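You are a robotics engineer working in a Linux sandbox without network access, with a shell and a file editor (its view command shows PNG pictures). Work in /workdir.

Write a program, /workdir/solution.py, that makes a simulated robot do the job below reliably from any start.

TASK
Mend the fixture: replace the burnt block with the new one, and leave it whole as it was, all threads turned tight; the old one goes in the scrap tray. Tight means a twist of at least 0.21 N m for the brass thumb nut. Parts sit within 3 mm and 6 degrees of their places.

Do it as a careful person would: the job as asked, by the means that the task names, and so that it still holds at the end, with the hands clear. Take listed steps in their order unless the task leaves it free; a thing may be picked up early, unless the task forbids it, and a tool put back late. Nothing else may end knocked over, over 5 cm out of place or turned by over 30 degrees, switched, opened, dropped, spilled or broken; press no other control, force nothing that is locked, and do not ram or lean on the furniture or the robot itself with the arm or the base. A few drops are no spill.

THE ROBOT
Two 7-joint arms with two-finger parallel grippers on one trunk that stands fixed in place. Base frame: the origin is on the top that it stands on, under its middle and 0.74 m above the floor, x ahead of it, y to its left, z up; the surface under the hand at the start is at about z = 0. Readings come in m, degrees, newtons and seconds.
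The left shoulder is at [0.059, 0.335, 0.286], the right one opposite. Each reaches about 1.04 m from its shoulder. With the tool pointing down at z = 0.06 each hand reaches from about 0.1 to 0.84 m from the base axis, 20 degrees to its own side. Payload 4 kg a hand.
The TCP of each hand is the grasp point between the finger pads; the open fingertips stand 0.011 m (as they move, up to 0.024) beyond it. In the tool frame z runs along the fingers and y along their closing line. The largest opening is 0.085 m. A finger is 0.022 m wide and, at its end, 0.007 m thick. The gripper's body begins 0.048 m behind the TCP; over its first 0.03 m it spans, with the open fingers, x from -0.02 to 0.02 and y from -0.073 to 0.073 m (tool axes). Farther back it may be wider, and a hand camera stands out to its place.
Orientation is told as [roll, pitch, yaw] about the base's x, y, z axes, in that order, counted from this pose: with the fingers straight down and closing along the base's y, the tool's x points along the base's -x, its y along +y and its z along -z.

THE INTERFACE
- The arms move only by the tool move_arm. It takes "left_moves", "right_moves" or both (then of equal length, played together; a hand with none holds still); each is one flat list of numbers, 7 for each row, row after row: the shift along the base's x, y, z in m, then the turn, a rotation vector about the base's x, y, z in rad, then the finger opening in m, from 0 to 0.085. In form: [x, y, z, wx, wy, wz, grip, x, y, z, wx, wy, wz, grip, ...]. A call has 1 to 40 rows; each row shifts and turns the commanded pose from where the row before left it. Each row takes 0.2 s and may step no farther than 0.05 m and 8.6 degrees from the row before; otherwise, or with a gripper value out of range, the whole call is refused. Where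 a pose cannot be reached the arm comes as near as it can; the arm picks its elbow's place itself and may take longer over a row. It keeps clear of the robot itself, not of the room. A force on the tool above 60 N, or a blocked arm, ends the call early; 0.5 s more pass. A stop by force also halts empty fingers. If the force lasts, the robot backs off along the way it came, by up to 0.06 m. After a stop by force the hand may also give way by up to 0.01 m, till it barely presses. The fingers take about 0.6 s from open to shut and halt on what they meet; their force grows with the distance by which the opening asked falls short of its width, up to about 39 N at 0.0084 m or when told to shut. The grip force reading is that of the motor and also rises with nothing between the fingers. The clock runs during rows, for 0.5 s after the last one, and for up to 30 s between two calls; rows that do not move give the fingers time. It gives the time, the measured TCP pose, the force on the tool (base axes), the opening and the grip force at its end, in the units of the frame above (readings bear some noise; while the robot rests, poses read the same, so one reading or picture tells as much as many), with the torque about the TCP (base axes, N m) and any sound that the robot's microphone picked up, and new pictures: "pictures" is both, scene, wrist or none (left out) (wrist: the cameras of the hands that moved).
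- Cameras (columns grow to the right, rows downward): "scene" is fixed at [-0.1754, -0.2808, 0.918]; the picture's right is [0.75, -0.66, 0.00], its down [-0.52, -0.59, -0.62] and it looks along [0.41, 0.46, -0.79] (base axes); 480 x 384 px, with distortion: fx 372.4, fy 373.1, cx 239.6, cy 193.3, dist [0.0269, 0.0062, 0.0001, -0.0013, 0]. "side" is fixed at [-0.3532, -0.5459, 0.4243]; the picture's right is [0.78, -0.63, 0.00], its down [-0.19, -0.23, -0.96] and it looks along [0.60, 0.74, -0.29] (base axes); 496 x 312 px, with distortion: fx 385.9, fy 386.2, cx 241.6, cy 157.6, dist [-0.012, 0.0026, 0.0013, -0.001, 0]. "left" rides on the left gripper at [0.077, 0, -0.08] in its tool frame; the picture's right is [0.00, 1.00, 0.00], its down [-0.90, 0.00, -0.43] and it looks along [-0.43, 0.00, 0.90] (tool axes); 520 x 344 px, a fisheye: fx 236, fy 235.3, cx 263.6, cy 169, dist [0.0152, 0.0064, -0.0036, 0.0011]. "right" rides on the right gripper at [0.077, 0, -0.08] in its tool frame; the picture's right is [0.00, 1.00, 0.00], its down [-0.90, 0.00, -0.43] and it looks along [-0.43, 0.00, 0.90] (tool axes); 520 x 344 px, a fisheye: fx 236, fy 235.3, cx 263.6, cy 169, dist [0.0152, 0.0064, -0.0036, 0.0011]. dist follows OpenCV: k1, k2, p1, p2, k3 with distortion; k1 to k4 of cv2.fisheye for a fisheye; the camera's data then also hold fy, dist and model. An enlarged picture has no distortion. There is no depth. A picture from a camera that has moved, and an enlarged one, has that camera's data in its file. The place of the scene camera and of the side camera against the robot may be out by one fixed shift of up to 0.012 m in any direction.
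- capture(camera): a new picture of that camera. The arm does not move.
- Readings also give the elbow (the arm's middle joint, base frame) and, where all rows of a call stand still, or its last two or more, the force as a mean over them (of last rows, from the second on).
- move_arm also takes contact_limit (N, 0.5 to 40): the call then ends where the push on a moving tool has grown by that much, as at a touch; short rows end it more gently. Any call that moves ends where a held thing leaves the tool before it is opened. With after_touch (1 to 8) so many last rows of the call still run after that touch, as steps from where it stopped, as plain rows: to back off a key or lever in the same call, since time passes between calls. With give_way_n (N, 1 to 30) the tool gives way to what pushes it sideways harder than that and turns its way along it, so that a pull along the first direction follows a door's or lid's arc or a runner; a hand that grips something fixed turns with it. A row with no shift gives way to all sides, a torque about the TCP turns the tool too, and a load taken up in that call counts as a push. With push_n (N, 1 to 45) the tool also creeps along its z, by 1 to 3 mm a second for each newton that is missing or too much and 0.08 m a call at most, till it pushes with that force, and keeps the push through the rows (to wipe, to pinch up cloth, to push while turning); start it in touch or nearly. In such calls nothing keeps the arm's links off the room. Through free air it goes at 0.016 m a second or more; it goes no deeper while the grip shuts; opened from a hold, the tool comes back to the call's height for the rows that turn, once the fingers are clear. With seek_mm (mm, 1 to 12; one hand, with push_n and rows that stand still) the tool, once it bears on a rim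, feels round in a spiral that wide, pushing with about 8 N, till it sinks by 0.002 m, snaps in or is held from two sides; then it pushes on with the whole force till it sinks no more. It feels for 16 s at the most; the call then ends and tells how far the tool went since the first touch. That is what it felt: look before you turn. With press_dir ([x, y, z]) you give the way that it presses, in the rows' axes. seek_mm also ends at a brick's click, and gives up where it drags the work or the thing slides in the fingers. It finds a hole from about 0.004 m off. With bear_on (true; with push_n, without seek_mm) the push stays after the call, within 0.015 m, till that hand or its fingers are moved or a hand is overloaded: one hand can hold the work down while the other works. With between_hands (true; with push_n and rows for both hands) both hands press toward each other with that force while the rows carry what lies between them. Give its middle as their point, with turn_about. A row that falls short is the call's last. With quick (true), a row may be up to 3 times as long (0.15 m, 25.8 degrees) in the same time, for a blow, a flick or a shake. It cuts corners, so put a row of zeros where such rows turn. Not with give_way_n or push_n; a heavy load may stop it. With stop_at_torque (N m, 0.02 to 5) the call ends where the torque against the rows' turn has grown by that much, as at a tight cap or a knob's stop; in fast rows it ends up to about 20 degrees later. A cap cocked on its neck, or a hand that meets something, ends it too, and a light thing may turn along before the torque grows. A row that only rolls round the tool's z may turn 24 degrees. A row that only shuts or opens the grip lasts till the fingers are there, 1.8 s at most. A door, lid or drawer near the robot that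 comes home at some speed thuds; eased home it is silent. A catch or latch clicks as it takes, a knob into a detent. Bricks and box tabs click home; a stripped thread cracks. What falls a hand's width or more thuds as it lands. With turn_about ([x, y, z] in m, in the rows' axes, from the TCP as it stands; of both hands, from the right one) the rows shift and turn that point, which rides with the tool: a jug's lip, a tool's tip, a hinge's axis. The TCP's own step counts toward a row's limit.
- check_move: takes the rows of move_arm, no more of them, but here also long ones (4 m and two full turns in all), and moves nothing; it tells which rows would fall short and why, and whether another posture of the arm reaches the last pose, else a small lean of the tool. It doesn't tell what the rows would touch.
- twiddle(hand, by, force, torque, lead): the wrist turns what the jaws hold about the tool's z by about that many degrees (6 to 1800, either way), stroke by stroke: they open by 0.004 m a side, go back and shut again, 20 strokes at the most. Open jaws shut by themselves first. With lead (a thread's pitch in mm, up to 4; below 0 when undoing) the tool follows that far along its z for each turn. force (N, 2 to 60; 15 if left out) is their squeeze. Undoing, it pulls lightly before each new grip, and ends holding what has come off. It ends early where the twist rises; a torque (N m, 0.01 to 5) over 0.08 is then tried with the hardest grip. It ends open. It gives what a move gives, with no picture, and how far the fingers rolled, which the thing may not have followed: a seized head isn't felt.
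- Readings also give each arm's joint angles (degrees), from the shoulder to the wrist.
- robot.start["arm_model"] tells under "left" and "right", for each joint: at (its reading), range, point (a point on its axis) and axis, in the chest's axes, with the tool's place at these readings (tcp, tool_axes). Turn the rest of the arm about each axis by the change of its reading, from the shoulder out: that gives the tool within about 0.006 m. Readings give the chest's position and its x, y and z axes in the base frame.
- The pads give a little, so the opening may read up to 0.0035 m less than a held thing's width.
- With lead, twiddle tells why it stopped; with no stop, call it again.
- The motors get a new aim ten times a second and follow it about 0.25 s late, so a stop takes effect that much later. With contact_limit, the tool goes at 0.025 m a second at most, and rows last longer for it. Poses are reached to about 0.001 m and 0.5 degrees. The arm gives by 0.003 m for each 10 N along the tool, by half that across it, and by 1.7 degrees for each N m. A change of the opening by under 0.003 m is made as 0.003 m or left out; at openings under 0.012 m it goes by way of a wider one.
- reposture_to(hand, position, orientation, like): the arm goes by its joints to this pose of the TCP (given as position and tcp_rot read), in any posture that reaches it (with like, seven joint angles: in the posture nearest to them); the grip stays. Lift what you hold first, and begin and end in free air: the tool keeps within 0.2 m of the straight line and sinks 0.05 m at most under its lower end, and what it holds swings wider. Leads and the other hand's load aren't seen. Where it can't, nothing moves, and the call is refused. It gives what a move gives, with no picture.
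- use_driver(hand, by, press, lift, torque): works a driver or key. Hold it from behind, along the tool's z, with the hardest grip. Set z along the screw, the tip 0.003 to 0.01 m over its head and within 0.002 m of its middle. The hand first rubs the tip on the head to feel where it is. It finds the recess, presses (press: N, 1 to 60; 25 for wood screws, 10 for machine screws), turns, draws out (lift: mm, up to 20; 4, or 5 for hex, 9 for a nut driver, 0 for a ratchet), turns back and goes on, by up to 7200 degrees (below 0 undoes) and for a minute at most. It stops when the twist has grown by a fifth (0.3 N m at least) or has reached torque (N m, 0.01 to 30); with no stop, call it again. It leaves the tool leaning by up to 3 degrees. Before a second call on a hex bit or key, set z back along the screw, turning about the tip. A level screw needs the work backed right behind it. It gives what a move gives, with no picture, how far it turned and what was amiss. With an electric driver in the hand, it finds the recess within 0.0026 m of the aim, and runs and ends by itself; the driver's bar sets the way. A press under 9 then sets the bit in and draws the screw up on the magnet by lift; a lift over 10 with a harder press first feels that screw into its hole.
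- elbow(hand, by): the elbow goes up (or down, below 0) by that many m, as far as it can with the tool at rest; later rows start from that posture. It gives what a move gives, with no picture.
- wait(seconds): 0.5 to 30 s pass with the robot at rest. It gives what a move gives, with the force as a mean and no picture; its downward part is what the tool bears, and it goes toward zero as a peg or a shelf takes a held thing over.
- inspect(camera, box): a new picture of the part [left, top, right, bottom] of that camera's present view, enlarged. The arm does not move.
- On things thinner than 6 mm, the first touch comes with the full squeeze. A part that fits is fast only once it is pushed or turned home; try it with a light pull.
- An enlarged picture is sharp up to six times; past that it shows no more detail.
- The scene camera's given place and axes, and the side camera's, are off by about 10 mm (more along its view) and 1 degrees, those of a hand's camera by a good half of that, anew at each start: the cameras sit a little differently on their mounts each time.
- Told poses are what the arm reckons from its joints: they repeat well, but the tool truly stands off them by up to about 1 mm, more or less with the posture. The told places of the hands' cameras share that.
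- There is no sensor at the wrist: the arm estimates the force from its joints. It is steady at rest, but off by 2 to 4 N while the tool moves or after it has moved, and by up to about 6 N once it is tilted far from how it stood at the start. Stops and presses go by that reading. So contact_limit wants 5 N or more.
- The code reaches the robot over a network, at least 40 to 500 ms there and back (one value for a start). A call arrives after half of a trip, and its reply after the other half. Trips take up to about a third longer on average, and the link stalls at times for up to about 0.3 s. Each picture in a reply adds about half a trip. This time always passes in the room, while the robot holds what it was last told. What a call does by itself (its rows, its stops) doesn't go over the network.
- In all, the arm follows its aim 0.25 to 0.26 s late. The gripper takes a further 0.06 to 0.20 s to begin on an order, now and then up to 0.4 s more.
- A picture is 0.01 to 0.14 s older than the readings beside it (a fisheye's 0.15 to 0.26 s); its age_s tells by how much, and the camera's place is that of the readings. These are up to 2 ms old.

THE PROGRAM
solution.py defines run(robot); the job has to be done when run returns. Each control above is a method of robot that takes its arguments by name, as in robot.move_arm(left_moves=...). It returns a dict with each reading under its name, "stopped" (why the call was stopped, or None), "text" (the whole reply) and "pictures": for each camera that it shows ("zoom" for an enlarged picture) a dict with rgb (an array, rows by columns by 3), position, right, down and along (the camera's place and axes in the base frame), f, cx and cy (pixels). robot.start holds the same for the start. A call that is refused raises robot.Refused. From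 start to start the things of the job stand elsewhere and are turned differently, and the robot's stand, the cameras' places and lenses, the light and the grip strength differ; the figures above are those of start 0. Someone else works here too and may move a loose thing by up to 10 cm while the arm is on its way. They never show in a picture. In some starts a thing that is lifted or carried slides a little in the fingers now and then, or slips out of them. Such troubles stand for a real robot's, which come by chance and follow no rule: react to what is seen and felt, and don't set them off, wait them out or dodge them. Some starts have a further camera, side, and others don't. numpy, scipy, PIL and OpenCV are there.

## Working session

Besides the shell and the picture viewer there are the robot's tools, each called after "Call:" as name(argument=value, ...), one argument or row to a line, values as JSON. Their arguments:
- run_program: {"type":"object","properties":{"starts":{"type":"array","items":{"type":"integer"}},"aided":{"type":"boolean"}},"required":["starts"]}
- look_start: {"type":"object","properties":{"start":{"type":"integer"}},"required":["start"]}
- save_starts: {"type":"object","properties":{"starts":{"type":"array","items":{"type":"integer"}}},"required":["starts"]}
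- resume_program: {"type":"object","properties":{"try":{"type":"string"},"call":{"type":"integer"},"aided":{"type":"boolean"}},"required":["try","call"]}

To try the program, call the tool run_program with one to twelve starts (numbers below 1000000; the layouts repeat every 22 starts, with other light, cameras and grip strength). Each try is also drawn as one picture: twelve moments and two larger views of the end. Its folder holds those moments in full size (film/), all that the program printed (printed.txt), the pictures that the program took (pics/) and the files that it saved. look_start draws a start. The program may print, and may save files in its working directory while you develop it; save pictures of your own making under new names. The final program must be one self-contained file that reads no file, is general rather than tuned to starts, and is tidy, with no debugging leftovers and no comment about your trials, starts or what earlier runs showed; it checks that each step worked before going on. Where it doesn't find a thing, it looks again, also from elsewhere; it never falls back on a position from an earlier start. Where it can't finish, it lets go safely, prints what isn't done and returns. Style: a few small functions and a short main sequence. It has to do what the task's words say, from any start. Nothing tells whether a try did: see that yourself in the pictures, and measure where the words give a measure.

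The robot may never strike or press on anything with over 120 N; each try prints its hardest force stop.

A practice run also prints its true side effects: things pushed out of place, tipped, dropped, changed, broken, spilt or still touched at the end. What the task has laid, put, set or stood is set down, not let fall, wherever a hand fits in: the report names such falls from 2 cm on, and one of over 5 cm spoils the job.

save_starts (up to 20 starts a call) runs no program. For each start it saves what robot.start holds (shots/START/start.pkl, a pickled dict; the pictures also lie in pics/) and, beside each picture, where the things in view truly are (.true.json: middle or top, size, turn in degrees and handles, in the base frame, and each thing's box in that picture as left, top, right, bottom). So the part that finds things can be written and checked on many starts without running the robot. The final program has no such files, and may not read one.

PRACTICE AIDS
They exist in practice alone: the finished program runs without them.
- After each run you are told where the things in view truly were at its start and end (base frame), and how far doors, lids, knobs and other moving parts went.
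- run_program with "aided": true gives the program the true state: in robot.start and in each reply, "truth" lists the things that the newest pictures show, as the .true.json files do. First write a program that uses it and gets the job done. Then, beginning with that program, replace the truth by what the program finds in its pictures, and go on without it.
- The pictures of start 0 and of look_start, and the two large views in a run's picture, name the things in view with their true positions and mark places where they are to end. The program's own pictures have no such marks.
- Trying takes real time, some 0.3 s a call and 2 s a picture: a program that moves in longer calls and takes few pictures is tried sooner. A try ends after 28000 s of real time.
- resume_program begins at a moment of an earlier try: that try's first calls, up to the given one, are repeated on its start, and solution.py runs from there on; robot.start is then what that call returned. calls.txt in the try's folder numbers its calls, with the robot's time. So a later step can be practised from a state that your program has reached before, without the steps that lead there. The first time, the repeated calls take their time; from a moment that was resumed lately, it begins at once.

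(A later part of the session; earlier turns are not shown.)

Call:
run_program(
  starts=[0],
  aided=true,
)

```text
start 0: the program ran to its end; ended at 6 s after 7 calls; force stops 0; side effects: none; picture: runs/003_start0/film.png
truly, at the start (base frame, m): fixture base middle [0.221, 0.25, 0.071], turned -114.0 degrees; new block middle [0.059, -0.102, 0.015], turned -37.0 degrees; blue nest plate middle [0.22, 0.25, 0.083], turned -114.0 degrees; black spacer middle [0.251, 0.319, 0.1], turned -114.0 degrees; black spacer middle [0.19, 0.181, 0.1], turned -114.0 degrees; press bar middle [0.22, 0.25, 0.112], turned -114.0 degrees; brass thumb nut middle [0.251, 0.319, 0.133], turned -114.0 degrees; brass thumb nut middle [0.19, 0.181, 0.133], turned -114.0 degrees; burnt block middle [0.22, 0.25, 0.067], turned -114.0 degrees; scrap tray top [0.235, -0.16, 0.004], turned -90.0 degrees; bottom left small parts cabinet drawer middle [0.565, 0.095, 0.339], slid to 0.0 (shut 0.0, open 0.125); bottom second small parts cabinet drawer middle [0.565, -0.002, 0.339], slid to 0.0 (shut 0.0, open 0.125); third left small parts cabinet drawer middle [0.565, 0.095, 0.412], slid to 0.0 (shut 0.0, open 0.125); third second small parts cabinet drawer middle [0.565, -0.002, 0.412], slid to 0.0 (shut 0.0, open 0.125); bottom third small parts cabinet drawer middle [0.565, -0.099, 0.339], slid to 0.0 (shut 0.0, open 0.125); second left small parts cabinet drawer middle [0.565, 0.095, 0.485], slid to 0.0 (shut 0.0, open 0.125)
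truly, at the end (base frame, m): fixture base middle [0.221, 0.25, 0.071], turned -114.0 degrees; new block middle [0.059, -0.102, 0.015], turned -37.0 degrees; blue nest plate middle [0.22, 0.25, 0.083], turned -114.0 degrees; black spacer middle [0.251, 0.319, 0.1], turned -114.0 degrees; black spacer middle [0.19, 0.181, 0.1], turned -114.0 degrees; press bar middle [0.22, 0.25, 0.112], turned -114.0 degrees; brass thumb nut middle [0.251, 0.319, 0.133], turned -114.0 degrees; brass thumb nut middle [0.19, 0.181, 0.133], turned -114.0 degrees; burnt block middle [0.22, 0.25, 0.067], turned -114.0 degrees; scrap tray top [0.235, -0.16, 0.004], turned -90.0 degrees; leaflet middle [0.457, 0.213, 0.133], turned -91.0 degrees; bottom second small parts cabinet drawer middle [0.565, -0.002, 0.339], slid to 0.0 (shut 0.0, open 0.125); bottom left small parts cabinet drawer middle [0.565, 0.095, 0.339], slid to 0.0 (shut 0.0, open 0.125); third second small parts cabinet drawer middle [0.565, -0.002, 0.412], slid to 0.0 (shut 0.0, open 0.125); third left small parts cabinet drawer middle [0.565, 0.095, 0.412], slid to 0.0 (shut 0.0, open 0.125); bottom third small parts cabinet drawer middle [0.565, -0.099, 0.339], slid to 0.0 (shut 0.0, open 0.125)
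truly, parts that move: bottom left small parts cabinet drawer slides from 0 (shut) to 125 (open) mm: 0 at the start, 0 to 0 on the way, 0 at the end; bottom second small parts cabinet drawer slides from 0 (shut) to 125 (open) mm: 0 at the start, 0 to 0 on the way, 0 at the end; third left small parts cabinet drawer slides from 0 (shut) to 125 (open) mm: 0 at the start, 0 to 0 on the way, 0 at the end; third second small parts cabinet drawer slides from 0 (shut) to 125 (open) mm: 0 at the start, 0 to 0 on the way, 0 at the end; bottom third small parts cabinet drawer slides from 0 (shut) to 125 (open) mm: 0 at the start, 0 to 0 on the way, 0 at the end; second left small parts cabinet drawer slides from 0 (shut) to 125 (open) mm: 0 at the start, 0 to 0 on the way, 0 at the end
opening: 0.0853
left_gripper_force: 0.1
left_joint angles: [-3.2, -10.1, 1.4, 102.2, 0.2, 88.0, -175.3]
left_elbow: [-0.0137, 0.331, 0.6999]
right_position: [0.3731, 0.048, 0.3015]
right_tcp_rot: [0.0, 0.0, 0.0]
right_force: [0.0, -0.1, -0.2]
right_wrist_torque: [0.02, 0.01, 0.0]
right_opening: 0.0853
right_gripper_force: 0.1
right_joint angles: [51.5, 25.5, 2.1, 74.6, -0.9, 80.0, 130.6]
right_elbow: [0.177, -0.192, 0.6662]
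left joints allow a turn about the tool's z of: [360.0, 0.0]
chest position: [-0.0001, 0.0, 0.2859]
chest axes: [[1.0, 0.0, 0.0], [0.0, 1.0, 0.0], [0.0, 0.0, 1.0]]
time: 4.0
left_position: [0.2207, 0.2502, 0.2501]
left_tcp_rot: [0.3, 0.0, -23.8]
left_force: [0.5, -0.6, -0.4]
left_wrist_torque: [0.09, 0.08, 0.05]
left_opening: 0.0853
left_gripper_force: 0.1
left_joint angles: [6.3, -14.7, -14.8, 129.2, -3.8, 65.1, -175.2]
left_elbow: [-0.0471, 0.3471, 0.6918]
right_position: [0.373, 0.048, 0.3016]
right_tcp_rot: [0.0, 0.0, 0.0]
right_force: [-0.1, 0.0, 0.0]
right_wrist_torque: [0.01, -0.01, -0.01]
right_opening: 0.0853
right_gripper_force: 0.1
right_joint angles: [51.5, 25.4, 2.1, 74.6, -0.9, 80.0, 130.6]
right_elbow: [0.177, -0.192, 0.6662]
left joints allow a turn about the tool's z of: [360.0, 0.0]
chest position: [-0.0001, 0.0, 0.2859]
chest axes: [[1.0, 0.0, 0.0], [0.0, 1.0, 0.0], [0.0, 0.0, 1.0]]
dict_keys(['stopped', 'text', '1.66 times; it has an f, cx and cy of its own', 'truth', 'pictures']) 1.66 times; it has an f, cx and cy of its own {'position': array([0.1506, 0.2818, 0.3311]), 'right': array([0.4037, 0.9149, 0.003 ]), 'down': array([ 0.8255, -0.3657,  0.4301]), 'along': array([ 0.3946, -0.1711, -0.9028]), 'f': 392.5, 'cx': 268.8, 'cy': 309.7, 'age_s': 0.202, 'rgb': (520, 520, 3)}
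time: 5.8
left_position: [0.2211, 0.2503, 0.2504]
left_tcp_rot: [0.1, 0.0, -23.7]
left_force: [0.5, -0.6, -0.5]
left_wrist_torque: [0.09, 0.07, 0.03]
left_opening: 0.0853
left_gripper_force: 0.0
left_joint angles: [6.3, -14.7, -14.6, 129.1, -3.9, 65.2, -175.0]
left_elbow: [-0.0471, 0.3471, 0.6918]
right_position: [0.2801, 0.0399, 0.2702]
right_tcp_rot: [0.0, -25.2, 0.2]
right_force: [0.1, 0.6, 0.0]
right_wrist_torque: [0.08, 0.05, -0.06]
right_opening: 0.0853
right_gripper_force: 0.1
right_joint angles: [84.1, 13.7, 9.7, 103.7, 26.0, 58.5, 92.5]
right_elbow: [0.0759, -0.2301, 0.694]
right joints allow a turn about the tool's z of: [320.0, -90.0]
chest position: [-0.0001, 0.0, 0.2859]
chest axes: [[1.0, 0.0, 0.0], [0.0, 1.0, 0.0], [0.0, 0.0, 1.0]]
```

```bash
cd /workdir; ls -R runs/003_start0; cat runs/003_start0/calls.txt; head -c 5000 runs/003_start0/printed.txt | tail -c 2500; cd runs/003_start0/pics; python3 - <<'E'
from PIL import Image
import glob
fs=sorted(glob.glob('*zoom*.png')); print(fs)
M=Image.new('RGB',(1600,560))
x=0
for f in fs:
    im=Image.open(f); print(im.size); M.paste(im,(x,0)); x+=im.size[0]
M.save('/workdir/dev/v.png')
E
```

```text
runs/003_start0:
calls.txt
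film
film.png
pics
printed.txt
solution.py

runs/003_start0/film:
00_0s.png
01_0s.png
02_0s.png
03_6s.png
04_6s.png
05_6s.png
06_6s.png
07_6s.png
08_6s.png
09_6s.png
10_6s.png
11_6s.png

runs/003_start0/pics:
000_left.json
000_left.png
000_right.json
000_right.png
000_scene.json
000_scene.png
000_side.json
000_side.png
001_zoom.json
001_zoom.png
004_zoom.json
004_zoom.png
007_right.json
007_right.png
008_zoom.json
008_zoom.png
1 0.1 s inspect
2 2.1 s move_arm
3 4.0 s move_arm
4 4.2 s inspect
5 5.8 s move_arm
6 6.0 s capture
7 6.3 s inspect
.095, 0.5]], 'moves': 'slides', 'axis': [-1.0, 0.0, 0.0], 'now': 0.0, 'shut_open': [0.0, 0.125]}
dict_keys(['stopped', 'text', '2.39 times; it has an f, cx and cy of its own', 'truth', 'pictures']) 2.39 times; it has an f, cx and cy of its own {'position': array([-0.3532, -0.5459,  0.4243]), 'right': array([ 0.7765, -0.6302,  0.    ]), 'down': array([-0.1858, -0.229 , -0.9555]), 'along': array([ 0.6021,  0.7419, -0.2949]), 'f': 923.2, 'cx': 119.5, 'cy': 162.2, 'age_s': 0.091, 'rgb': (312, 496, 3)}
time: 2.1
left_position: [0.2997, 0.3498, 0.3793]
left_tcp_rot: [0.0, 0.0, -0.1]
left_force: [0.3, 0.4, -0.5]
left_wrist_torque: [0.01, 0.09, 0.0]
left_opening: 0.0853
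left_gripper_force: 0.1
left_joint angles: [-3.2, -10.1, 1.4, 102.2, 0.2, 88.0, -175.3]
left_elbow: [-0.0137, 0.331, 0.6999]
right_position: [0.3731, 0.048, 0.3015]
right_tcp_rot: [0.0, 0.0, 0.0]
right_force: [0.0, -0.1, -0.2]
right_wrist_torque: [0.02, 0.01, 0.0]
right_opening: 0.0853
right_gripper_force: 0.1
right_joint angles: [51.5, 25.5, 2.1, 74.6, -0.9, 80.0, 130.6]
right_elbow: [0.177, -0.192, 0.6662]
left joints allow a turn about the tool's z of: [360.0, 0.0]
chest position: [-0.0001, 0.0, 0.2859]
chest axes: [[1.0, 0.0, 0.0], [0.0, 1.0, 0.0], [0.0, 0.0, 1.0]]
time: 4.0
left_position: [0.2207, 0.2502, 0.2501]
left_tcp_rot: [0.3, 0.0, -23.8]
left_force: [0.5, -0.6, -0.4]
left_wrist_torque: [0.09, 0.08, 0.05]
left_opening: 0.0853
left_gripper_force: 0.1
left_joint angles: [6.3, -14.7, -14.8, 129.2, -3.8, 65.1, -175.2]
left_elbow: [-0.0471, 0.3471, 0.6918]
right_position: [0.373, 0.048, 0.3016]
right_tcp_rot: [0.0, 0.0, 0.0]
right_force: [-0.1, 0.0, 0.0]
right_wrist_torque: [0.01, -0.01, -0.01]
right_opening: 0.0853
right_gripper_force: 0.1
right_joint angles: [51.5, 25.4, 2.1, 74.6, -0.9, 80.0, 130.6]
right_elbow: [0.177, -0.192, 0.6662]
left joints allow a turn about the tool's z of: [360.0, 0.0]
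chest position: [-0.0001, 0.0, 0.2859]
chest axes: [[1.0, 0.0, 0.0], [0.0, 1.0, 0.0], [0.0, 0.0, 1.0]]
dict_keys(['stopped', 'text', '1.66 times; it has an f, cx and cy of its own', 'truth', 'pictures']) 1.66 times; it has an f, cx and cy of its own {'position': array([0.1506, 0.2818, 0.3311]), 'right': array([0.4037, 0.9149, 0.003 ]), 'down': array([ 0.8255, -0.3657,  0.4301]), 'along': array([ 0.3946, -0.1711, -0.9028]), 'f': 392.5, 'cx': 268.8, 'cy': 309.7, 'age_s': 0.202, 'rgb': (520, 520, 3)}
time: 5.8
left_position: [0.2211, 0.2503, 0.2504]
left_tcp_rot: [0.1, 0.0, -23.7]
left_force: [0.5, -0['001_zoom.png', '004_zoom.png', '008_zoom.png']
(496, 312)
(520, 520)
(520, 520)
```

View /workdir/dev/v.png

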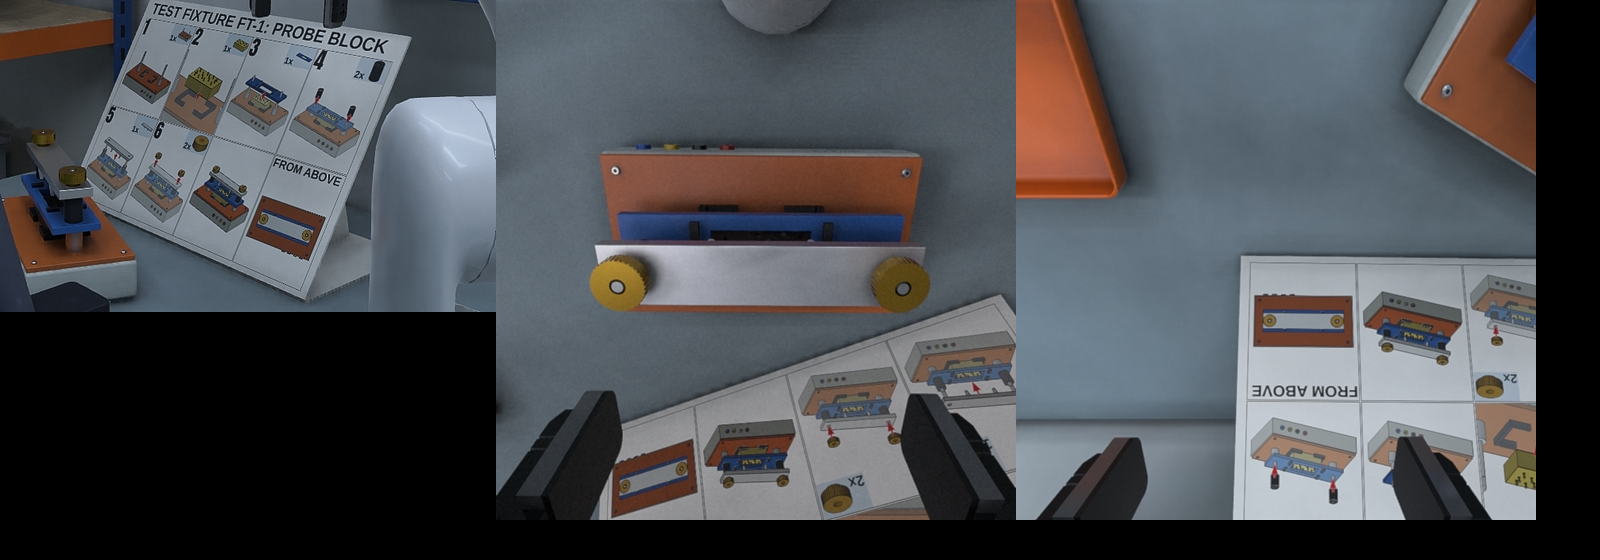

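```bash
cd /workdir; cat > solution.py <<'E'
import numpy as np
from scipy.spatial.transform import Rotation as Rot
R0=np.diag([-1.,1,-1])
def run(robot):
    st=dict(robot.start)
    def go(h,p,yaw,pitch=0,g=0.085):
        nonlocal st
        p0=np.array(st[h+'_position']); r0=Rot.from_euler('xyz',st[h+'_tcp_rot'],degrees=True)
        r1=Rot.from_euler('xyz',[0,pitch,yaw],degrees=True)
        w=(r1*r0.inv()).as_rotvec(); d=np.array(p)-p0
        n=int(max(np.linalg.norm(d)/0.04,np.degrees(np.linalg.norm(w))/8))+1
        st=robot.move_arm(**{h+'_moves':[*(d/n),*(w/n),g]*n})
        print(st[h+'_position'],st[h+'_tcp_rot'],st[h+'_joint angles'])
    def proj(cam,P):
        d=np.array(P)-cam['position']; x,y,z=d@cam['right'],d@cam['down'],d@cam['along']
        if cam.get('model')=='fisheye':
            r=np.hypot(x,y); th=np.arctan2(r,z); return cam['cx']+cam['f']*th*x/r,cam['cy']+cam['f']*th*y/r
        return cam['cx']+cam['f']*x/z,cam['cy']+cam['f']*y/z
    def zoom(c,P,hw):
        cam=robot.capture(camera=c)['pictures'][c]
        u,v=proj(cam,P)
        r=robot.inspect(camera=c,box=[int(u-hw),int(v-hw),int(u+hw),int(v+hw)]); print(u,v,r['text'])
    zoom('side',[0.221,0.25,0.09],25)
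    zoom('side',[0.059,-0.102,0.015],25)
    go('left',[0.30,0.30,0.38],0)
    go('left',[0.30,0.30,0.24],0,-30)
    zoom('left',[0.48,0.37,0.2],45)
    zoom('left',[0.48,0.27,0.19],45)
    zoom('left',[0.48,0.17,0.19],60)
    zoom('left',[0.41,0.37,0.07],45)
    go('left',[0.22,0.25,0.25],-24,0)
    go('left',[0.16,0.277,0.15],-24,-35)
    zoom('left',[0.22,0.25,0.09],130)
    zoom('left',[0.22,0.25,0.09],50)
E
```

```text
(no output)
```

Call:
run_program(
  starts=[0],
  aided=true,
)

```text
start 0: the program ran to its end; ended at 11 s after 20 calls; force stops 0; side effects: none; picture: runs/004_start0/film.png
truly, at the start (base frame, m): fixture base middle [0.221, 0.25, 0.071], turned -114.0 degrees; new block middle [0.059, -0.102, 0.015], turned -37.0 degrees; blue nest plate middle [0.22, 0.25, 0.083], turned -114.0 degrees; black spacer middle [0.251, 0.319, 0.1], turned -114.0 degrees; black spacer middle [0.19, 0.181, 0.1], turned -114.0 degrees; press bar middle [0.22, 0.25, 0.112], turned -114.0 degrees; brass thumb nut middle [0.251, 0.319, 0.133], turned -114.0 degrees; brass thumb nut middle [0.19, 0.181, 0.133], turned -114.0 degrees; burnt block middle [0.22, 0.25, 0.067], turned -114.0 degrees; scrap tray top [0.235, -0.16, 0.004], turned -90.0 degrees; bottom left small parts cabinet drawer middle [0.565, 0.095, 0.339], slid to 0.0 (shut 0.0, open 0.125); bottom second small parts cabinet drawer middle [0.565, -0.002, 0.339], slid to 0.0 (shut 0.0, open 0.125); third left small parts cabinet drawer middle [0.565, 0.095, 0.412], slid to 0.0 (shut 0.0, open 0.125); third second small parts cabinet drawer middle [0.565, -0.002, 0.412], slid to 0.0 (shut 0.0, open 0.125); bottom third small parts cabinet drawer middle [0.565, -0.099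, 0.339], slid to 0.0 (shut 0.0, open 0.125); second left small parts cabinet drawer middle [0.565, 0.095, 0.485], slid to 0.0 (shut 0.0, open 0.125)
truly, at the end (base frame, m): fixture base middle [0.221, 0.25, 0.071], turned -114.0 degrees; new block middle [0.059, -0.102, 0.015], turned -37.0 degrees; blue nest plate middle [0.22, 0.25, 0.083], turned -114.0 degrees; black spacer middle [0.251, 0.319, 0.1], turned -114.0 degrees; black spacer middle [0.19, 0.181, 0.1], turned -114.0 degrees; press bar middle [0.22, 0.25, 0.112], turned -114.0 degrees; brass thumb nut middle [0.251, 0.319, 0.133], turned -114.0 degrees; brass thumb nut middle [0.19, 0.181, 0.133], turned -114.0 degrees; burnt block middle [0.22, 0.25, 0.067], turned -114.0 degrees; scrap tray top [0.235, -0.16, 0.004], turned -90.0 degrees; bottom left small parts cabinet drawer middle [0.565, 0.095, 0.339], slid to 0.0 (shut 0.0, open 0.125); bottom second small parts cabinet drawer middle [0.565, -0.002, 0.339], slid to 0.0 (shut 0.0, open 0.125); third left small parts cabinet drawer middle [0.565, 0.095, 0.412], slid to 0.0 (shut 0.0, open 0.125); third second small parts cabinet drawer middle [0.565, -0.002, 0.412], slid to 0.0 (shut 0.0, open 0.125); bottom third small parts cabinet drawer middle [0.565, -0.099, 0.339], slid to 0.0 (shut 0.0, open 0.125); second left small parts cabinet drawer middle [0.565, 0.095, 0.485], slid to 0.0 (shut 0.0, open 0.125)
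truly, parts that move: bottom left small parts cabinet drawer slides from 0 (shut) to 125 (open) mm: 0 at the start, 0 to 0 on the way, 0 at the end; bottom second small parts cabinet drawer slides from 0 (shut) to 125 (open) mm: 0 at the start, 0 to 0 on the way, 0 at the end; third left small parts cabinet drawer slides from 0 (shut) to 125 (open) mm: 0 at the start, 0 to 0 on the way, 0 at the end; third second small parts cabinet drawer slides from 0 (shut) to 125 (open) mm: 0 at the start, 0 to 0 on the way, 0 at the end; bottom third small parts cabinet drawer slides from 0 (shut) to 125 (open) mm: 0 at the start, 0 to 0 on the way, 0 at the end; second left small parts cabinet drawer slides from 0 (shut) to 125 (open) mm: 0 at the start, 0 to 0 on the way, 0 at the end
220.82432436522572 168.9653707030737 6.24 times; it has an f, cx and cy of its own
263.88873916670104 275.2386606567924 6.23 times; it has an f, cx and cy of its own
[0.2995, 0.2996, 0.3798] [0.1, 0.1, 0.0] [-38.5, -11.8, -34.4, 101.0, -6.5, 88.8, -175.2]
[0.3003, 0.3004, 0.2406] [0.1, -30.1, 0.0] [-50.8, -35.3, -28.0, 144.9, -40.3, 44.8, -132.9]
318.51056870861765 251.63124894306327 4.61 times; it has an f, cx and cy of its own
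238.2702874972358 244.93407146689 4.94 times; it has an f, cx and cy of its own
163.7815172550394 240.7115218068119 2.98 times; it has an f, cx and cy of its own
317.4908861743859 134.35150751830383 5.20 times; it has an f, cx and cy of its own
[0.2198, 0.2498, 0.2499] [0.0, -0.1, -23.7] [-52.7, -28.6, -46.4, 128.6, -21.3, 73.0, -139.9]
[0.2095, 0.2544, 0.2329] [-0.2, -6.2, -24.0] [-47.1, -32.6, -36.5, 136.0, -24.6, 68.1, -133.0]
263.31424464655106 138.77513622576484 1.49 times; it has an f, cx and cy of its own
263.3786018588786 139.05084860210818 4.93 times; it has an f, cx and cy of its own
```

```bash
cd /workdir; cat > dev/mont.py <<'E'
import sys
from PIL import Image, ImageDraw
def mont(fs,out='/workdir/dev/v.png',cols=4,size=None):
    ims=[Image.open(f).convert('RGB') for f in fs]
    if size: ims=[im.resize((size,int(size*im.size[1]/im.size[0])),Image.LANCZOS) for im in ims]
    w=max(i.size[0] for i in ims); h=max(i.size[1] for i in ims)
    cols=min(cols,len(ims))
    M=Image.new('RGB',(w*cols,h*((len(ims)+cols-1)//cols)))
    for i,im in enumerate(ims):
        ImageDraw.Draw(im).text((3,3),fs[i].split('/')[-1],fill=(255,255,0))
        M.paste(im,((i%cols)*w,(i//cols)*h))
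    M.save(out)
if __name__=='__main__':
    mont(sys.argv[3:],cols=int(sys.argv[1]),size=int(sys.argv[2]) or None)
E
python3 dev/mont.py 4 0 runs/004_start0/pics/*zoom.png
```

```text
(no output)
```

View /workdir/dev/v.png

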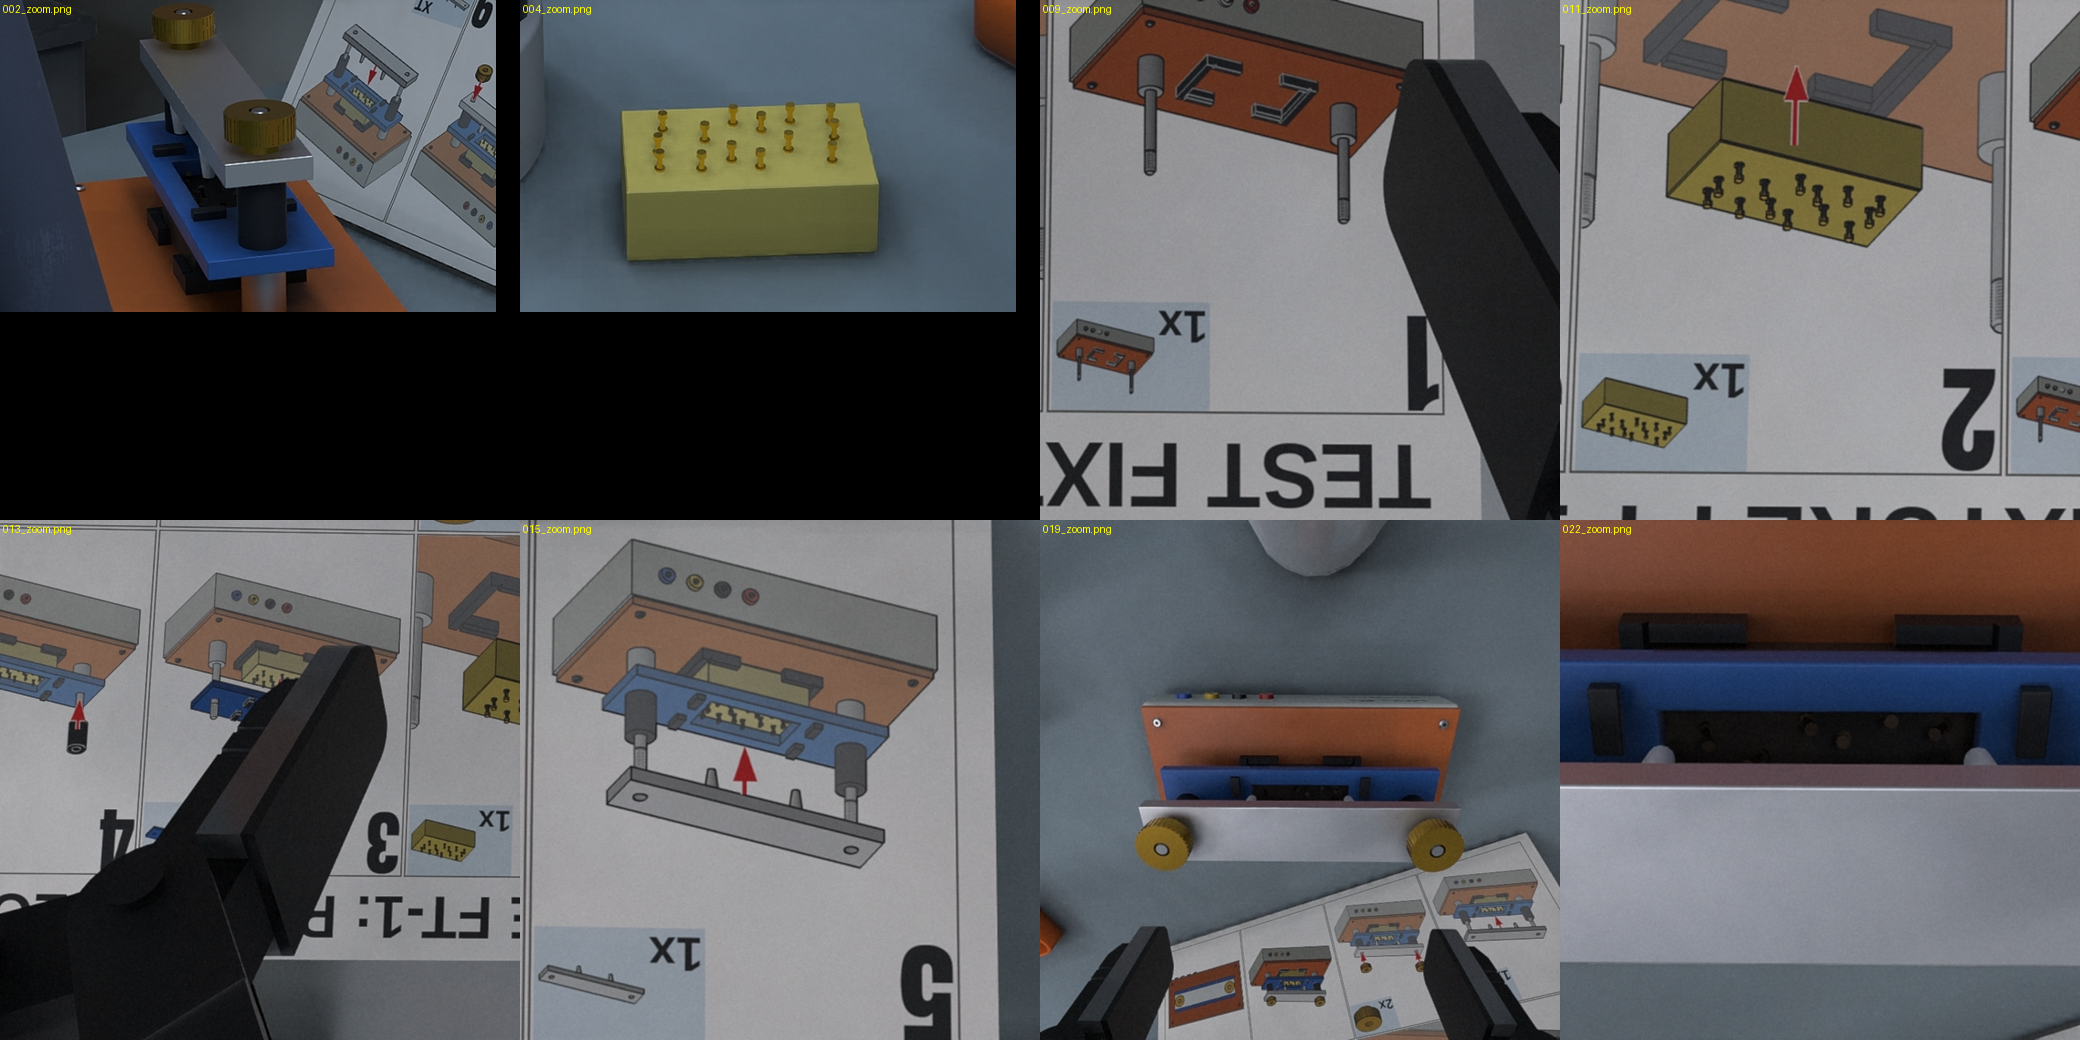

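```bash
cd /workdir; cat > dev/reach.py <<'E'
import json,pickle,numpy as np
for s in range(22):
    T={}
    for c in ['scene','side','left','right']:
        d=json.load(open(f'shots/{s}/pics/000_{c}.true.json'))
        for t in d['things']: T[(t['name'],str(t.get('centre',t.get('top'))))]=t
    out=f'{s:2d} '
    for h,b in (('L',(0.06,0.33)),('R',(0.06,-0.33))):
        out+=f' | {h}:'
        for n in ['brass thumb nut','burnt block','new block','scrap tray']:
            out+=' '+n.split()[0][:4]+' '+','.join('%.2f'%np.hypot(*(np.array(t.get('centre',t.get('top'))[:2])-b)) for k,t in T.items() if k[0]==n)
    print(out)
st=pickle.load(open(f'shots/5/start.pkl','rb'))
print(st['arm_model']['right']['range'],st['arm_model']['right']['point'][:2])
for s in range(22):
    st=pickle.load(open(f'shots/{s}/start.pkl','rb'))
    print(s,st['left_joint angles'],st['right_joint angles'],st['pictures']['right']['f'],st['pictures']['right']['rgb'].shape,st['pictures']['scene']['rgb'].shape)
E
python3 dev/reach.py
```

```text
 0  | L: bras 0.19,0.20 burn 0.18 new 0.43 scra 0.52 | R: bras 0.68,0.53 burn 0.60 new 0.23 scra 0.24
 1  | L: bras 0.33,0.48 burn 0.40 new 0.47 scra 0.66 | R: bras 0.39,0.26 burn 0.32 new 0.19 scra 0.18
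 2  | L: bras 0.32,0.20 burn 0.26 new 0.25 scra 0.16 | R: bras 0.98,0.83 burn 0.91 new 0.79 scra 0.51
 3  | L: bras 0.36,0.22 burn 0.29 new 0.19 scra 0.22 | R: bras 1.01,0.86 burn 0.93 new 0.47 scra 0.55
 4  | L: bras 0.36,0.21 burn 0.28 new 0.13 scra 0.17 | R: bras 0.99,0.85 burn 0.92 new 0.53 scra 0.65
 5  | L: bras 0.30,0.40 burn 0.34 new 0.46 scra 0.57 | R: bras 0.49,0.34 burn 0.41 new 0.21 scra 0.21
 6  | L: bras 0.24,0.37 burn 0.30 new 0.45 scra 0.52 | R: bras 0.48,0.34 burn 0.41 new 0.24 scra 0.17
 7  | L: bras 0.29,0.41 burn 0.34 new 0.49 scra 0.66 | R: bras 0.49,0.36 burn 0.42 new 0.18 scra 0.18
 8  | L: bras 0.34,0.47 burn 0.40 new 0.56 scra 0.66 | R: bras 0.41,0.28 burn 0.34 new 0.13 scra 0.18
 9  | L: bras 0.16,0.30 burn 0.23 new 0.52 scra 0.62 | R: bras 0.53,0.39 burn 0.46 new 0.15 scra 0.19
10  | L: bras 0.52,0.36 burn 0.44 new 0.47 scra 0.18 | R: bras 0.24,0.34 burn 0.28 new 0.21 scra 0.49
11  | L: bras 0.53,0.42 burn 0.47 new 0.25 scra 0.18 | R: bras 0.17,0.32 burn 0.25 new 0.44 scra 0.49
12  | L: bras 0.21,0.31 burn 0.26 new 0.47 scra 0.51 | R: bras 0.54,0.39 burn 0.46 new 0.20 scra 0.21
13  | L: bras 0.20,0.33 burn 0.26 new 0.52 scra 0.57 | R: bras 0.54,0.41 burn 0.48 new 0.15 scra 0.21
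14  | L: bras 0.26,0.40 burn 0.33 new 0.47 scra 0.66 | R: bras 0.49,0.38 burn 0.43 new 0.19 scra 0.18
15  | L: bras 0.15,0.29 burn 0.22 new 0.53 scra 0.48 | R: bras 0.53,0.45 burn 0.49 new 0.13 scra 0.26
16  | L: bras 0.15,0.27 burn 0.21 new 0.53 scra 0.50 | R: bras 0.56,0.41 burn 0.49 new 0.14 scra 0.30
17  | L: bras 0.22,0.30 burn 0.26 new 0.54 scra 0.57 | R: bras 0.56,0.41 burn 0.48 new 0.12 scra 0.21
18  | L: bras 0.34,0.21 burn 0.27 new 0.13 scra 0.23 | R: bras 0.98,0.87 burn 0.92 new 0.54 scra 0.49
19  | L: bras 0.28,0.37 burn 0.32 new 0.54 scra 0.57 | R: bras 0.45,0.30 burn 0.37 new 0.12 scra 0.21
20  | L: bras 0.22,0.33 burn 0.27 new 0.47 scra 0.62 | R: bras 0.49,0.34 burn 0.42 new 0.19 scra 0.19
21  | L: bras 0.24,0.35 burn 0.29 new 0.49 scra 0.57 | R: bras 0.58,0.45 burn 0.51 new 0.17 scra 0.21
[[-175.0, 175.0], [-126.0, 126.0], [-175.0, 175.0], [2.0, 145.0], [-175.0, 175.0], [-117.0, 117.0], [-175.0, 175.0]] [[0.06, -0.33, -0.1283], [0.0571, -0.3345, 0.0]]
0 [-10.4, 4.6, 24.2, 88.8, -2.0, 87.1, -145.2] [51.5, 25.4, 2.1, 74.6, -0.9, 80.0, 130.6] 236.0 (344, 520, 3) (384, 480, 3)
1 [26.6, 25.8, -16.3, 57.4, 7.1, 97.6, 139.6] [27.9, 15.7, 62.8, 84.1, -14.0, 88.6, -145.8] 236.0 (344, 520, 3) (384, 480, 3)
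2 [-87.0, 4.9, 3.2, 95.3, -0.3, 79.9, -89.8] [49.0, 22.5, 2.2, 79.2, -0.8, 78.3, 133.2] 236.0 (344, 520, 3) (384, 480, 3)
3 [-87.5, 4.2, 2.7, 87.7, -0.2, 88.1, -89.9] [52.5, 25.1, 4.1, 75.2, -1.8, 79.7, 131.6] 236.0 (344, 520, 3) (384, 480, 3)
4 [-78.5, 4.6, 12.5, 93.3, -1.0, 82.3, -88.9] [53.9, 26.3, 4.5, 59.0, -2.0, 94.8, 130.0] 236.0 (344, 520, 3) (384, 480, 3)
5 [25.8, 3.6, -6.9, 80.1, 0.4, 96.3, 147.4] [-32.7, 15.8, -67.9, 80.2, 14.5, 93.6, 146.5] 236.0 (344, 520, 3) (384, 480, 3)
6 [27.9, -0.2, -1.1, 85.0, 0.0, 95.2, 151.0] [6.8, 5.8, -29.3, 89.7, 2.9, 85.3, 143.8] 236.0 (344, 520, 3) (384, 480, 3)
7 [30.6, 9.1, -7.5, 74.2, 1.2, 96.7, 142.1] [-26.0, 17.1, -60.0, 91.3, 15.0, 80.3, 144.5] 236.0 (344, 520, 3) (384, 480, 3)
8 [33.1, 16.6, -12.9, 82.8, 3.7, 80.9, 133.9] [108.0, -29.8, 63.9, 97.5, 26.7, 95.9, 135.4] 236.0 (344, 520, 3) (384, 480, 3)
9 [19.9, 11.6, 33.4, 77.2, -6.3, 93.2, -167.4] [34.8, 16.4, -10.3, 83.3, 2.9, 80.5, 134.8] 236.0 (344, 520, 3) (384, 480, 3)
10 [32.8, 11.2, -7.3, 81.7, 1.4, 87.2, 139.9] [110.0, -27.3, 65.5, 91.0, 25.1, 100.1, 137.6] 236.0 (344, 520, 3) (384, 480, 3)
11 [30.9, 45.4, -19.0, 41.3, 13.4, 94.8, 136.7] [-6.4, 2.9, 23.3, 88.7, -1.1, 88.7, -150.3] 236.0 (344, 520, 3) (384, 480, 3)
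12 [106.0, -29.9, 77.0, 92.5, 29.2, 94.2, 151.5] [46.0, 21.9, -1.3, 80.3, 0.5, 77.9, 132.7] 236.0 (344, 520, 3) (384, 480, 3)
13 [-51.1, 13.1, -78.4, 90.2, 12.8, 87.1, 152.3] [45.5, 18.9, 0.4, 71.2, -0.1, 89.9, 134.8] 236.0 (344, 520, 3) (384, 480, 3)
14 [2.8, 15.5, -29.2, 83.9, 7.5, 82.5, 148.1] [-22.6, 13.1, -53.2, 82.5, 10.4, 89.6, 150.0] 236.0 (344, 520, 3) (384, 480, 3)
15 [-152.6, -37.0, -77.1, 91.3, -36.2, 96.7, -106.2] [52.5, 25.2, 4.1, 75.1, -1.8, 79.8, 131.5] 236.0 (344, 520, 3) (384, 480, 3)
16 [56.7, -27.6, 24.6, 116.3, 11.1, 89.1, 145.3] [47.0, 22.2, -0.4, 79.7, 0.1, 78.1, 132.6] 236.0 (344, 520, 3) (384, 480, 3)
17 [-129.4, -41.4, -70.1, 95.9, -39.0, 98.4, -121.6] [43.8, 16.6, 0.7, 70.8, -0.2, 92.4, 136.8] 236.0 (344, 520, 3) (384, 480, 3)
18 [-81.9, 5.2, 8.8, 97.0, -0.8, 77.8, -89.1] [50.3, 23.6, 1.8, 69.0, -0.7, 87.4, 131.4] 236.0 (344, 520, 3) (384, 480, 3)
19 [11.1, 3.8, -22.5, 84.6, 1.4, 92.0, 146.5] [-40.2, 26.6, -87.9, 87.9, 26.6, 90.8, 133.0] 236.0 (344, 520, 3) (384, 480, 3)
20 [24.5, -3.3, -1.6, 91.5, -0.2, 91.9, 154.0] [-7.1, 17.6, -44.1, 80.9, 12.3, 86.2, 143.5] 236.0 (344, 520, 3) (384, 480, 3)
21 [-50.4, 8.3, -69.2, 98.3, 7.8, 78.9, 160.0] [34.5, 16.8, -11.1, 83.3, 3.2, 80.3, 134.3] 236.0 (344, 520, 3) (384, 480, 3)
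```

```bash
cd /workdir; cat > dev/lib0.py <<'E'
import numpy as np, time
from scipy.spatial.transform import Rotation as Rot
R0=np.diag([-1.,1,-1])
class X:
    def __init__(s,robot,h):
        s.r=robot; s.h=h; s.st=dict(robot.start); s.g=s.st[h+'_opening'] if s.st[h+'_opening']<0.085 else 0.085
        s.T={}; s.upd(robot.start)
    def upd(s,r):
        s.st.update({k:v for k,v in r.items() if k!='pictures'})
        if r.get('truth'): s.truth=r['truth']
        return r
    def tr(s,n): return [t for t in s.truth if t['name']==n]
    def show(s,tag=''):
        h=s.h;t=s.st
        print(tag,'t',t['time'],t[h+'_position'],t[h+'_tcp_rot'],'F',t[h+'_force'],'T',t[h+'_wrist_torque'],'o',t[h+'_opening'],t[h+'_gripper_force'],'q',t[h+'_joint angles'],t.get('stopped'))
        ex=[l for l in t['text'].split('\n') if not l.startswith(('left','right','chest','time'))]
        if ex: print('     EXTRA',ex)
    def showtruth(s,*names):
        for t in s.truth:
            if any(n in t['name'] for n in names): print('     TRUE',t['name'],t.get('centre'),t.get('yaw'),t.get('tilt'),t.get('foot_top_z'))
    def go(s,p,yaw=None,g=None,pitch=0,step=0.04,tag='',rest=0,**kw):
        h=s.h
        if g is not None: s.g=g
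        p0=np.array(s.st[h+'_position']); r0=Rot.from_euler('xyz',s.st[h+'_tcp_rot'],degrees=True)
        w=np.zeros(3)
        if yaw is not None: w=(Rot.from_euler('xyz',[0,pitch,yaw],degrees=True)*r0.inv()).as_rotvec()
        d=np.array(p)-p0
        n=int(max(np.linalg.norm(d)/step,np.degrees(np.linalg.norm(w))/8))+1
        r=s.upd(s.r.move_arm(**{h+'_moves':[*(d/n),*(w/n),s.g]*n+[0,0,0,0,0,0,s.g]*rest},**kw)); s.show(tag); return r
    def by(s,d,step=0.04,tag='',rest=0,**kw):
        d=np.array(d,float); n=int(np.linalg.norm(d)/step)+1
        r=s.upd(s.r.move_arm(**{s.h+'_moves':[*(d/n),0,0,0,s.g]*n+[0,0,0,0,0,0,s.g]*rest},**kw)); s.show(tag); return r
    def grip(s,g,n=2,**kw):
        s.g=g; r=s.upd(s.r.move_arm(**{s.h+'_moves':[0,0,0,0,0,0,g]*n},**kw)); s.show('grip'); return r
    def zoom(s,P,hw,c=None):
        c=c or s.h
        cam=s.upd(s.r.capture(camera=c))['pictures'][c]
        u,v=proj(cam,P)
        return s.r.inspect(camera=c,box=[int(u-hw),int(v-hw),int(u+hw),int(v+hw)])
def proj(cam,P):
    d=np.array(P)-cam['position']; x,y,z=d@cam['right'],d@cam['down'],d@cam['along']
    if cam.get('model')=='fisheye':
        r=np.hypot(x,y); th=np.arctan2(r,z); return cam['cx']+cam['f']*th*x/r,cam['cy']+cam['f']*th*y/r
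    return cam['cx']+cam['f']*x/z,cam['cy']+cam['f']*y/z
E
cat > dev/e1.py <<'E'
def run(robot):
    x=X(robot,'right')
    N=[np.array([0.19,0.181]),np.array([0.251,0.319])]
    Y=66
    x.go([0.25,0.1,0.3],Y)
    x.go([*N[0],0.2],Y,g=0.045,rest=2)
    x.by([0,0,0]); x.by([0,0,0]);
    x.zoom([*N[0],0.14],50)
    x.go([*N[0],0.151],Y,rest=2)
    x.zoom([*N[0],0.14],70)
    t=time.time()
    x.upd(robot.twiddle(hand='right',by=-360,lead=-1.0)); x.show('tw'); print(x.st['text'], time.time()-t)
    x.zoom([*N[0],0.14],70); x.showtruth('nut','base')
    x.upd(robot.twiddle(hand='right',by=-720,lead=-1.0)); x.show('tw')
    x.zoom([*N[0],0.14],70); x.showtruth('nut','base')
E
cat dev/lib0.py dev/e1.py > solution.py
```

```text
(no output)
```

Call:
run_program(
  starts=[0],
  aided=true,
)

```text
start 0: the program ran to its end; ended at 115 s after 15 calls; force stops 0; side effects: none; picture: runs/005_start0/film.png
truly, at the start (base frame, m): fixture base middle [0.221, 0.25, 0.071], turned -114.0 degrees; new block middle [0.059, -0.102, 0.015], turned -37.0 degrees; blue nest plate middle [0.22, 0.25, 0.083], turned -114.0 degrees; black spacer middle [0.251, 0.319, 0.1], turned -114.0 degrees; black spacer middle [0.19, 0.181, 0.1], turned -114.0 degrees; press bar middle [0.22, 0.25, 0.112], turned -114.0 degrees; brass thumb nut middle [0.251, 0.319, 0.133], turned -114.0 degrees; brass thumb nut middle [0.19, 0.181, 0.133], turned -114.0 degrees; burnt block middle [0.22, 0.25, 0.067], turned -114.0 degrees; scrap tray top [0.235, -0.16, 0.004], turned -90.0 degrees; bottom left small parts cabinet drawer middle [0.565, 0.095, 0.339], slid to 0.0 (shut 0.0, open 0.125); bottom second small parts cabinet drawer middle [0.565, -0.002, 0.339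], slid to 0.0 (shut 0.0, open 0.125); third left small parts cabinet drawer middle [0.565, 0.095, 0.412], slid to 0.0 (shut 0.0, open 0.125); third second small parts cabinet drawer middle [0.565, -0.002, 0.412], slid to 0.0 (shut 0.0, open 0.125); bottom third small parts cabinet drawer middle [0.565, -0.099, 0.339], slid to 0.0 (shut 0.0, open 0.125); second left small parts cabinet drawer middle [0.565, 0.095, 0.485], slid to 0.0 (shut 0.0, open 0.125)
truly, at the end (base frame, m): fixture base middle [0.221, 0.25, 0.071], turned -114.0 degrees; new block middle [0.059, -0.102, 0.015], turned -37.0 degrees; blue nest plate middle [0.221, 0.25, 0.083], turned -114.0 degrees; black spacer middle [0.251, 0.319, 0.1], turned -114.0 degrees; black spacer middle [0.19, 0.181, 0.1], turned -114.0 degrees; press bar middle [0.221, 0.25, 0.112], turned -114.0 degrees; brass thumb nut middle [0.251, 0.319, 0.133], turned -114.0 degrees; brass thumb nut middle [0.19, 0.181, 0.137], turned -113.0 degrees; burnt block middle [0.22, 0.25, 0.067], turned -114.0 degrees; scrap tray top [0.235, -0.16, 0.004], turned -90.0 degrees; leaflet middle [0.457, 0.213, 0.133], turned -91.0 degrees; scrap tray middle [0.235, -0.16, 0.015], turned -90.0 degrees; bottom left small parts cabinet drawer middle [0.565, 0.095, 0.339], slid to 0.0 (shut 0.0, open 0.125)
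truly, parts that move: bottom left small parts cabinet drawer slides from 0 (shut) to 125 (open) mm: 0 at the start, 0 to 0 on the way, 0 at the end; bottom second small parts cabinet drawer slides from 0 (shut) to 125 (open) mm: 0 at the start, 0 to 0 on the way, 0 at the end; third left small parts cabinet drawer slides from 0 (shut) to 125 (open) mm: 0 at the start, 0 to 0 on the way, 0 at the end; third second small parts cabinet drawer slides from 0 (shut) to 125 (open) mm: 0 at the start, 0 to 0 on the way, 0 at the end; bottom third small parts cabinet drawer slides from 0 (shut) to 125 (open) mm: 0 at the start, 0 to 0 on the way, 0 at the end; second left small parts cabinet drawer slides from 0 (shut) to 125 (open) mm: 0 at the start, 0 to 0 on the way, 0 at the end
 t 2.4 [0.25, 0.1001, 0.2995] [0.0, -0.1, 66.0] F [0.5, 0.0, 0.5] T [0.2, 0.13, 0.01] o 0.0853 0.1 q [56.6, 23.6, -14.5, 78.9, 5.9, 78.2, 174.8] None
 t 4.3 [0.1896, 0.1807, 0.1997] [0.0, -0.1, 65.9] F [-0.5, 0.5, 0.6] T [0.03, -0.08, -0.09] o 0.0452 0.0 q [66.7, 35.5, -15.5, 78.4, 9.7, 67.3, 162.7] None
 t 5.2 [0.1895, 0.1807, 0.1997] [0.0, -0.1, 65.8] F [-0.8, 0.4, 0.7] T [0.04, -0.12, -0.07] o 0.0452 0.1 q [66.7, 35.5, -15.5, 78.4, 9.7, 67.3, 162.7] None
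 t 6.1 [0.1895, 0.1807, 0.1996] [0.0, -0.1, 65.9] F [-0.6, 0.4, 0.6] T [0.04, -0.1, -0.09] o 0.0452 0.1 q [66.7, 35.5, -15.5, 78.4, 9.7, 67.3, 162.7] None
 t 8.2 [0.19, 0.1809, 0.1513] [0.0, 0.2, 66.2] F [-1.3, -0.2, 0.3] T [0.17, -0.12, 0.05] o 0.0452 0.0 q [67.3, 38.6, -14.1, 82.3, 10.0, 60.5, 162.7] None
tw t 45.7 [0.19, 0.1808, 0.1533] [-0.6, 0.4, 65.9] F [-0.9, 0.6, 0.6] T [0.05, -0.12, -0.11] o 0.042 0.2 q [52.0, 45.7, -44.7, 80.9, 33.5, 67.7, 144.8] None
     EXTRA ['fingers rolled: -360.0', 'strokes: 3']
time: 45.7
left_position: [0.3569, 0.515, 0.3789]
left_tcp_rot: [-0.1, 0.0, -0.1]
left_force: [-0.1, 0.0, 0.0]
left_mean force: [0.02, -0.04, 0.03]
left_wrist_torque: [-0.02, -0.05, -0.02]
left_opening: 0.0853
left_gripper_force: 0.0
left_joint angles: [-10.4, 4.6, 24.2, 88.8, -2.0, 87.1, -145.3]
left_elbow: [0.095, 0.342, 0.705]
right_position: [0.19, 0.1808, 0.1533]
right_tcp_rot: [-0.6, 0.4, 65.9]
right_force: [-0.9, 0.6, 0.6]
right_mean force: [-0.92, 0.63, 0.65]
right_wrist_torque: [0.05, -0.12, -0.11]
right_opening: 0.042
right_gripper_force: 0.2
right_joint angles: [52.0, 45.7, -44.7, 80.9, 33.5, 67.7, 144.8]
right_elbow: [0.249, -0.1, 0.5829]
chest position: [-0.0001, 0.0, 0.2859]
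chest axes: [[1.0, 0.0, 0.0], [0.0, 1.0, 0.0], [0.0, 0.0, 1.0]]
fingers rolled: -360.0
strokes: 3 44.29623293876648
     TRUE fixture base [0.221, 0.25, 0.071] -114.0 0 [0.0, 0.141]
     TRUE brass thumb nut [0.251, 0.319, 0.133] -114.0 0 [0.125, 0.141]
     TRUE brass thumb nut [0.19, 0.181, 0.134] -114.0 0 [0.126, 0.142]
tw t 114.8 [0.1904, 0.1815, 0.1563] [-0.8, -0.3, 66.8] F [-1.4, 0.1, -0.2] T [0.02, -0.24, -0.16] o 0.042 0.0 q [48.8, 48.1, -52.5, 81.3, 39.8, 70.1, 141.0] None
     EXTRA ['fingers rolled: -720.0', 'strokes: 5']
     TRUE fixture base [0.221, 0.25, 0.071] -114.0 0 [0.0, 0.141]
     TRUE brass thumb nut [0.251, 0.319, 0.133] -114.0 0 [0.125, 0.141]
     TRUE brass thumb nut [0.19, 0.181, 0.137] -113.0 0 [0.129, 0.145]
```

```bash
cd /workdir; python3 dev/mont.py 4 0 runs/005_start0/pics/*zoom.png; cat runs/005_start0/calls.txt | tr '\n' ';'
```

```text
1 2.4 s move_arm;2 4.3 s move_arm;3 5.2 s move_arm;4 6.1 s move_arm;5 6.3 s capture;6 6.6 s inspect;7 8.2 s move_arm;8 8.3 s capture;9 8.6 s inspect;10 45.7 s twiddle;11 45.9 s capture;12 46.2 s inspect;13 114.8 s twiddle;14 115.0 s capture;15 115.3 s inspect;
```

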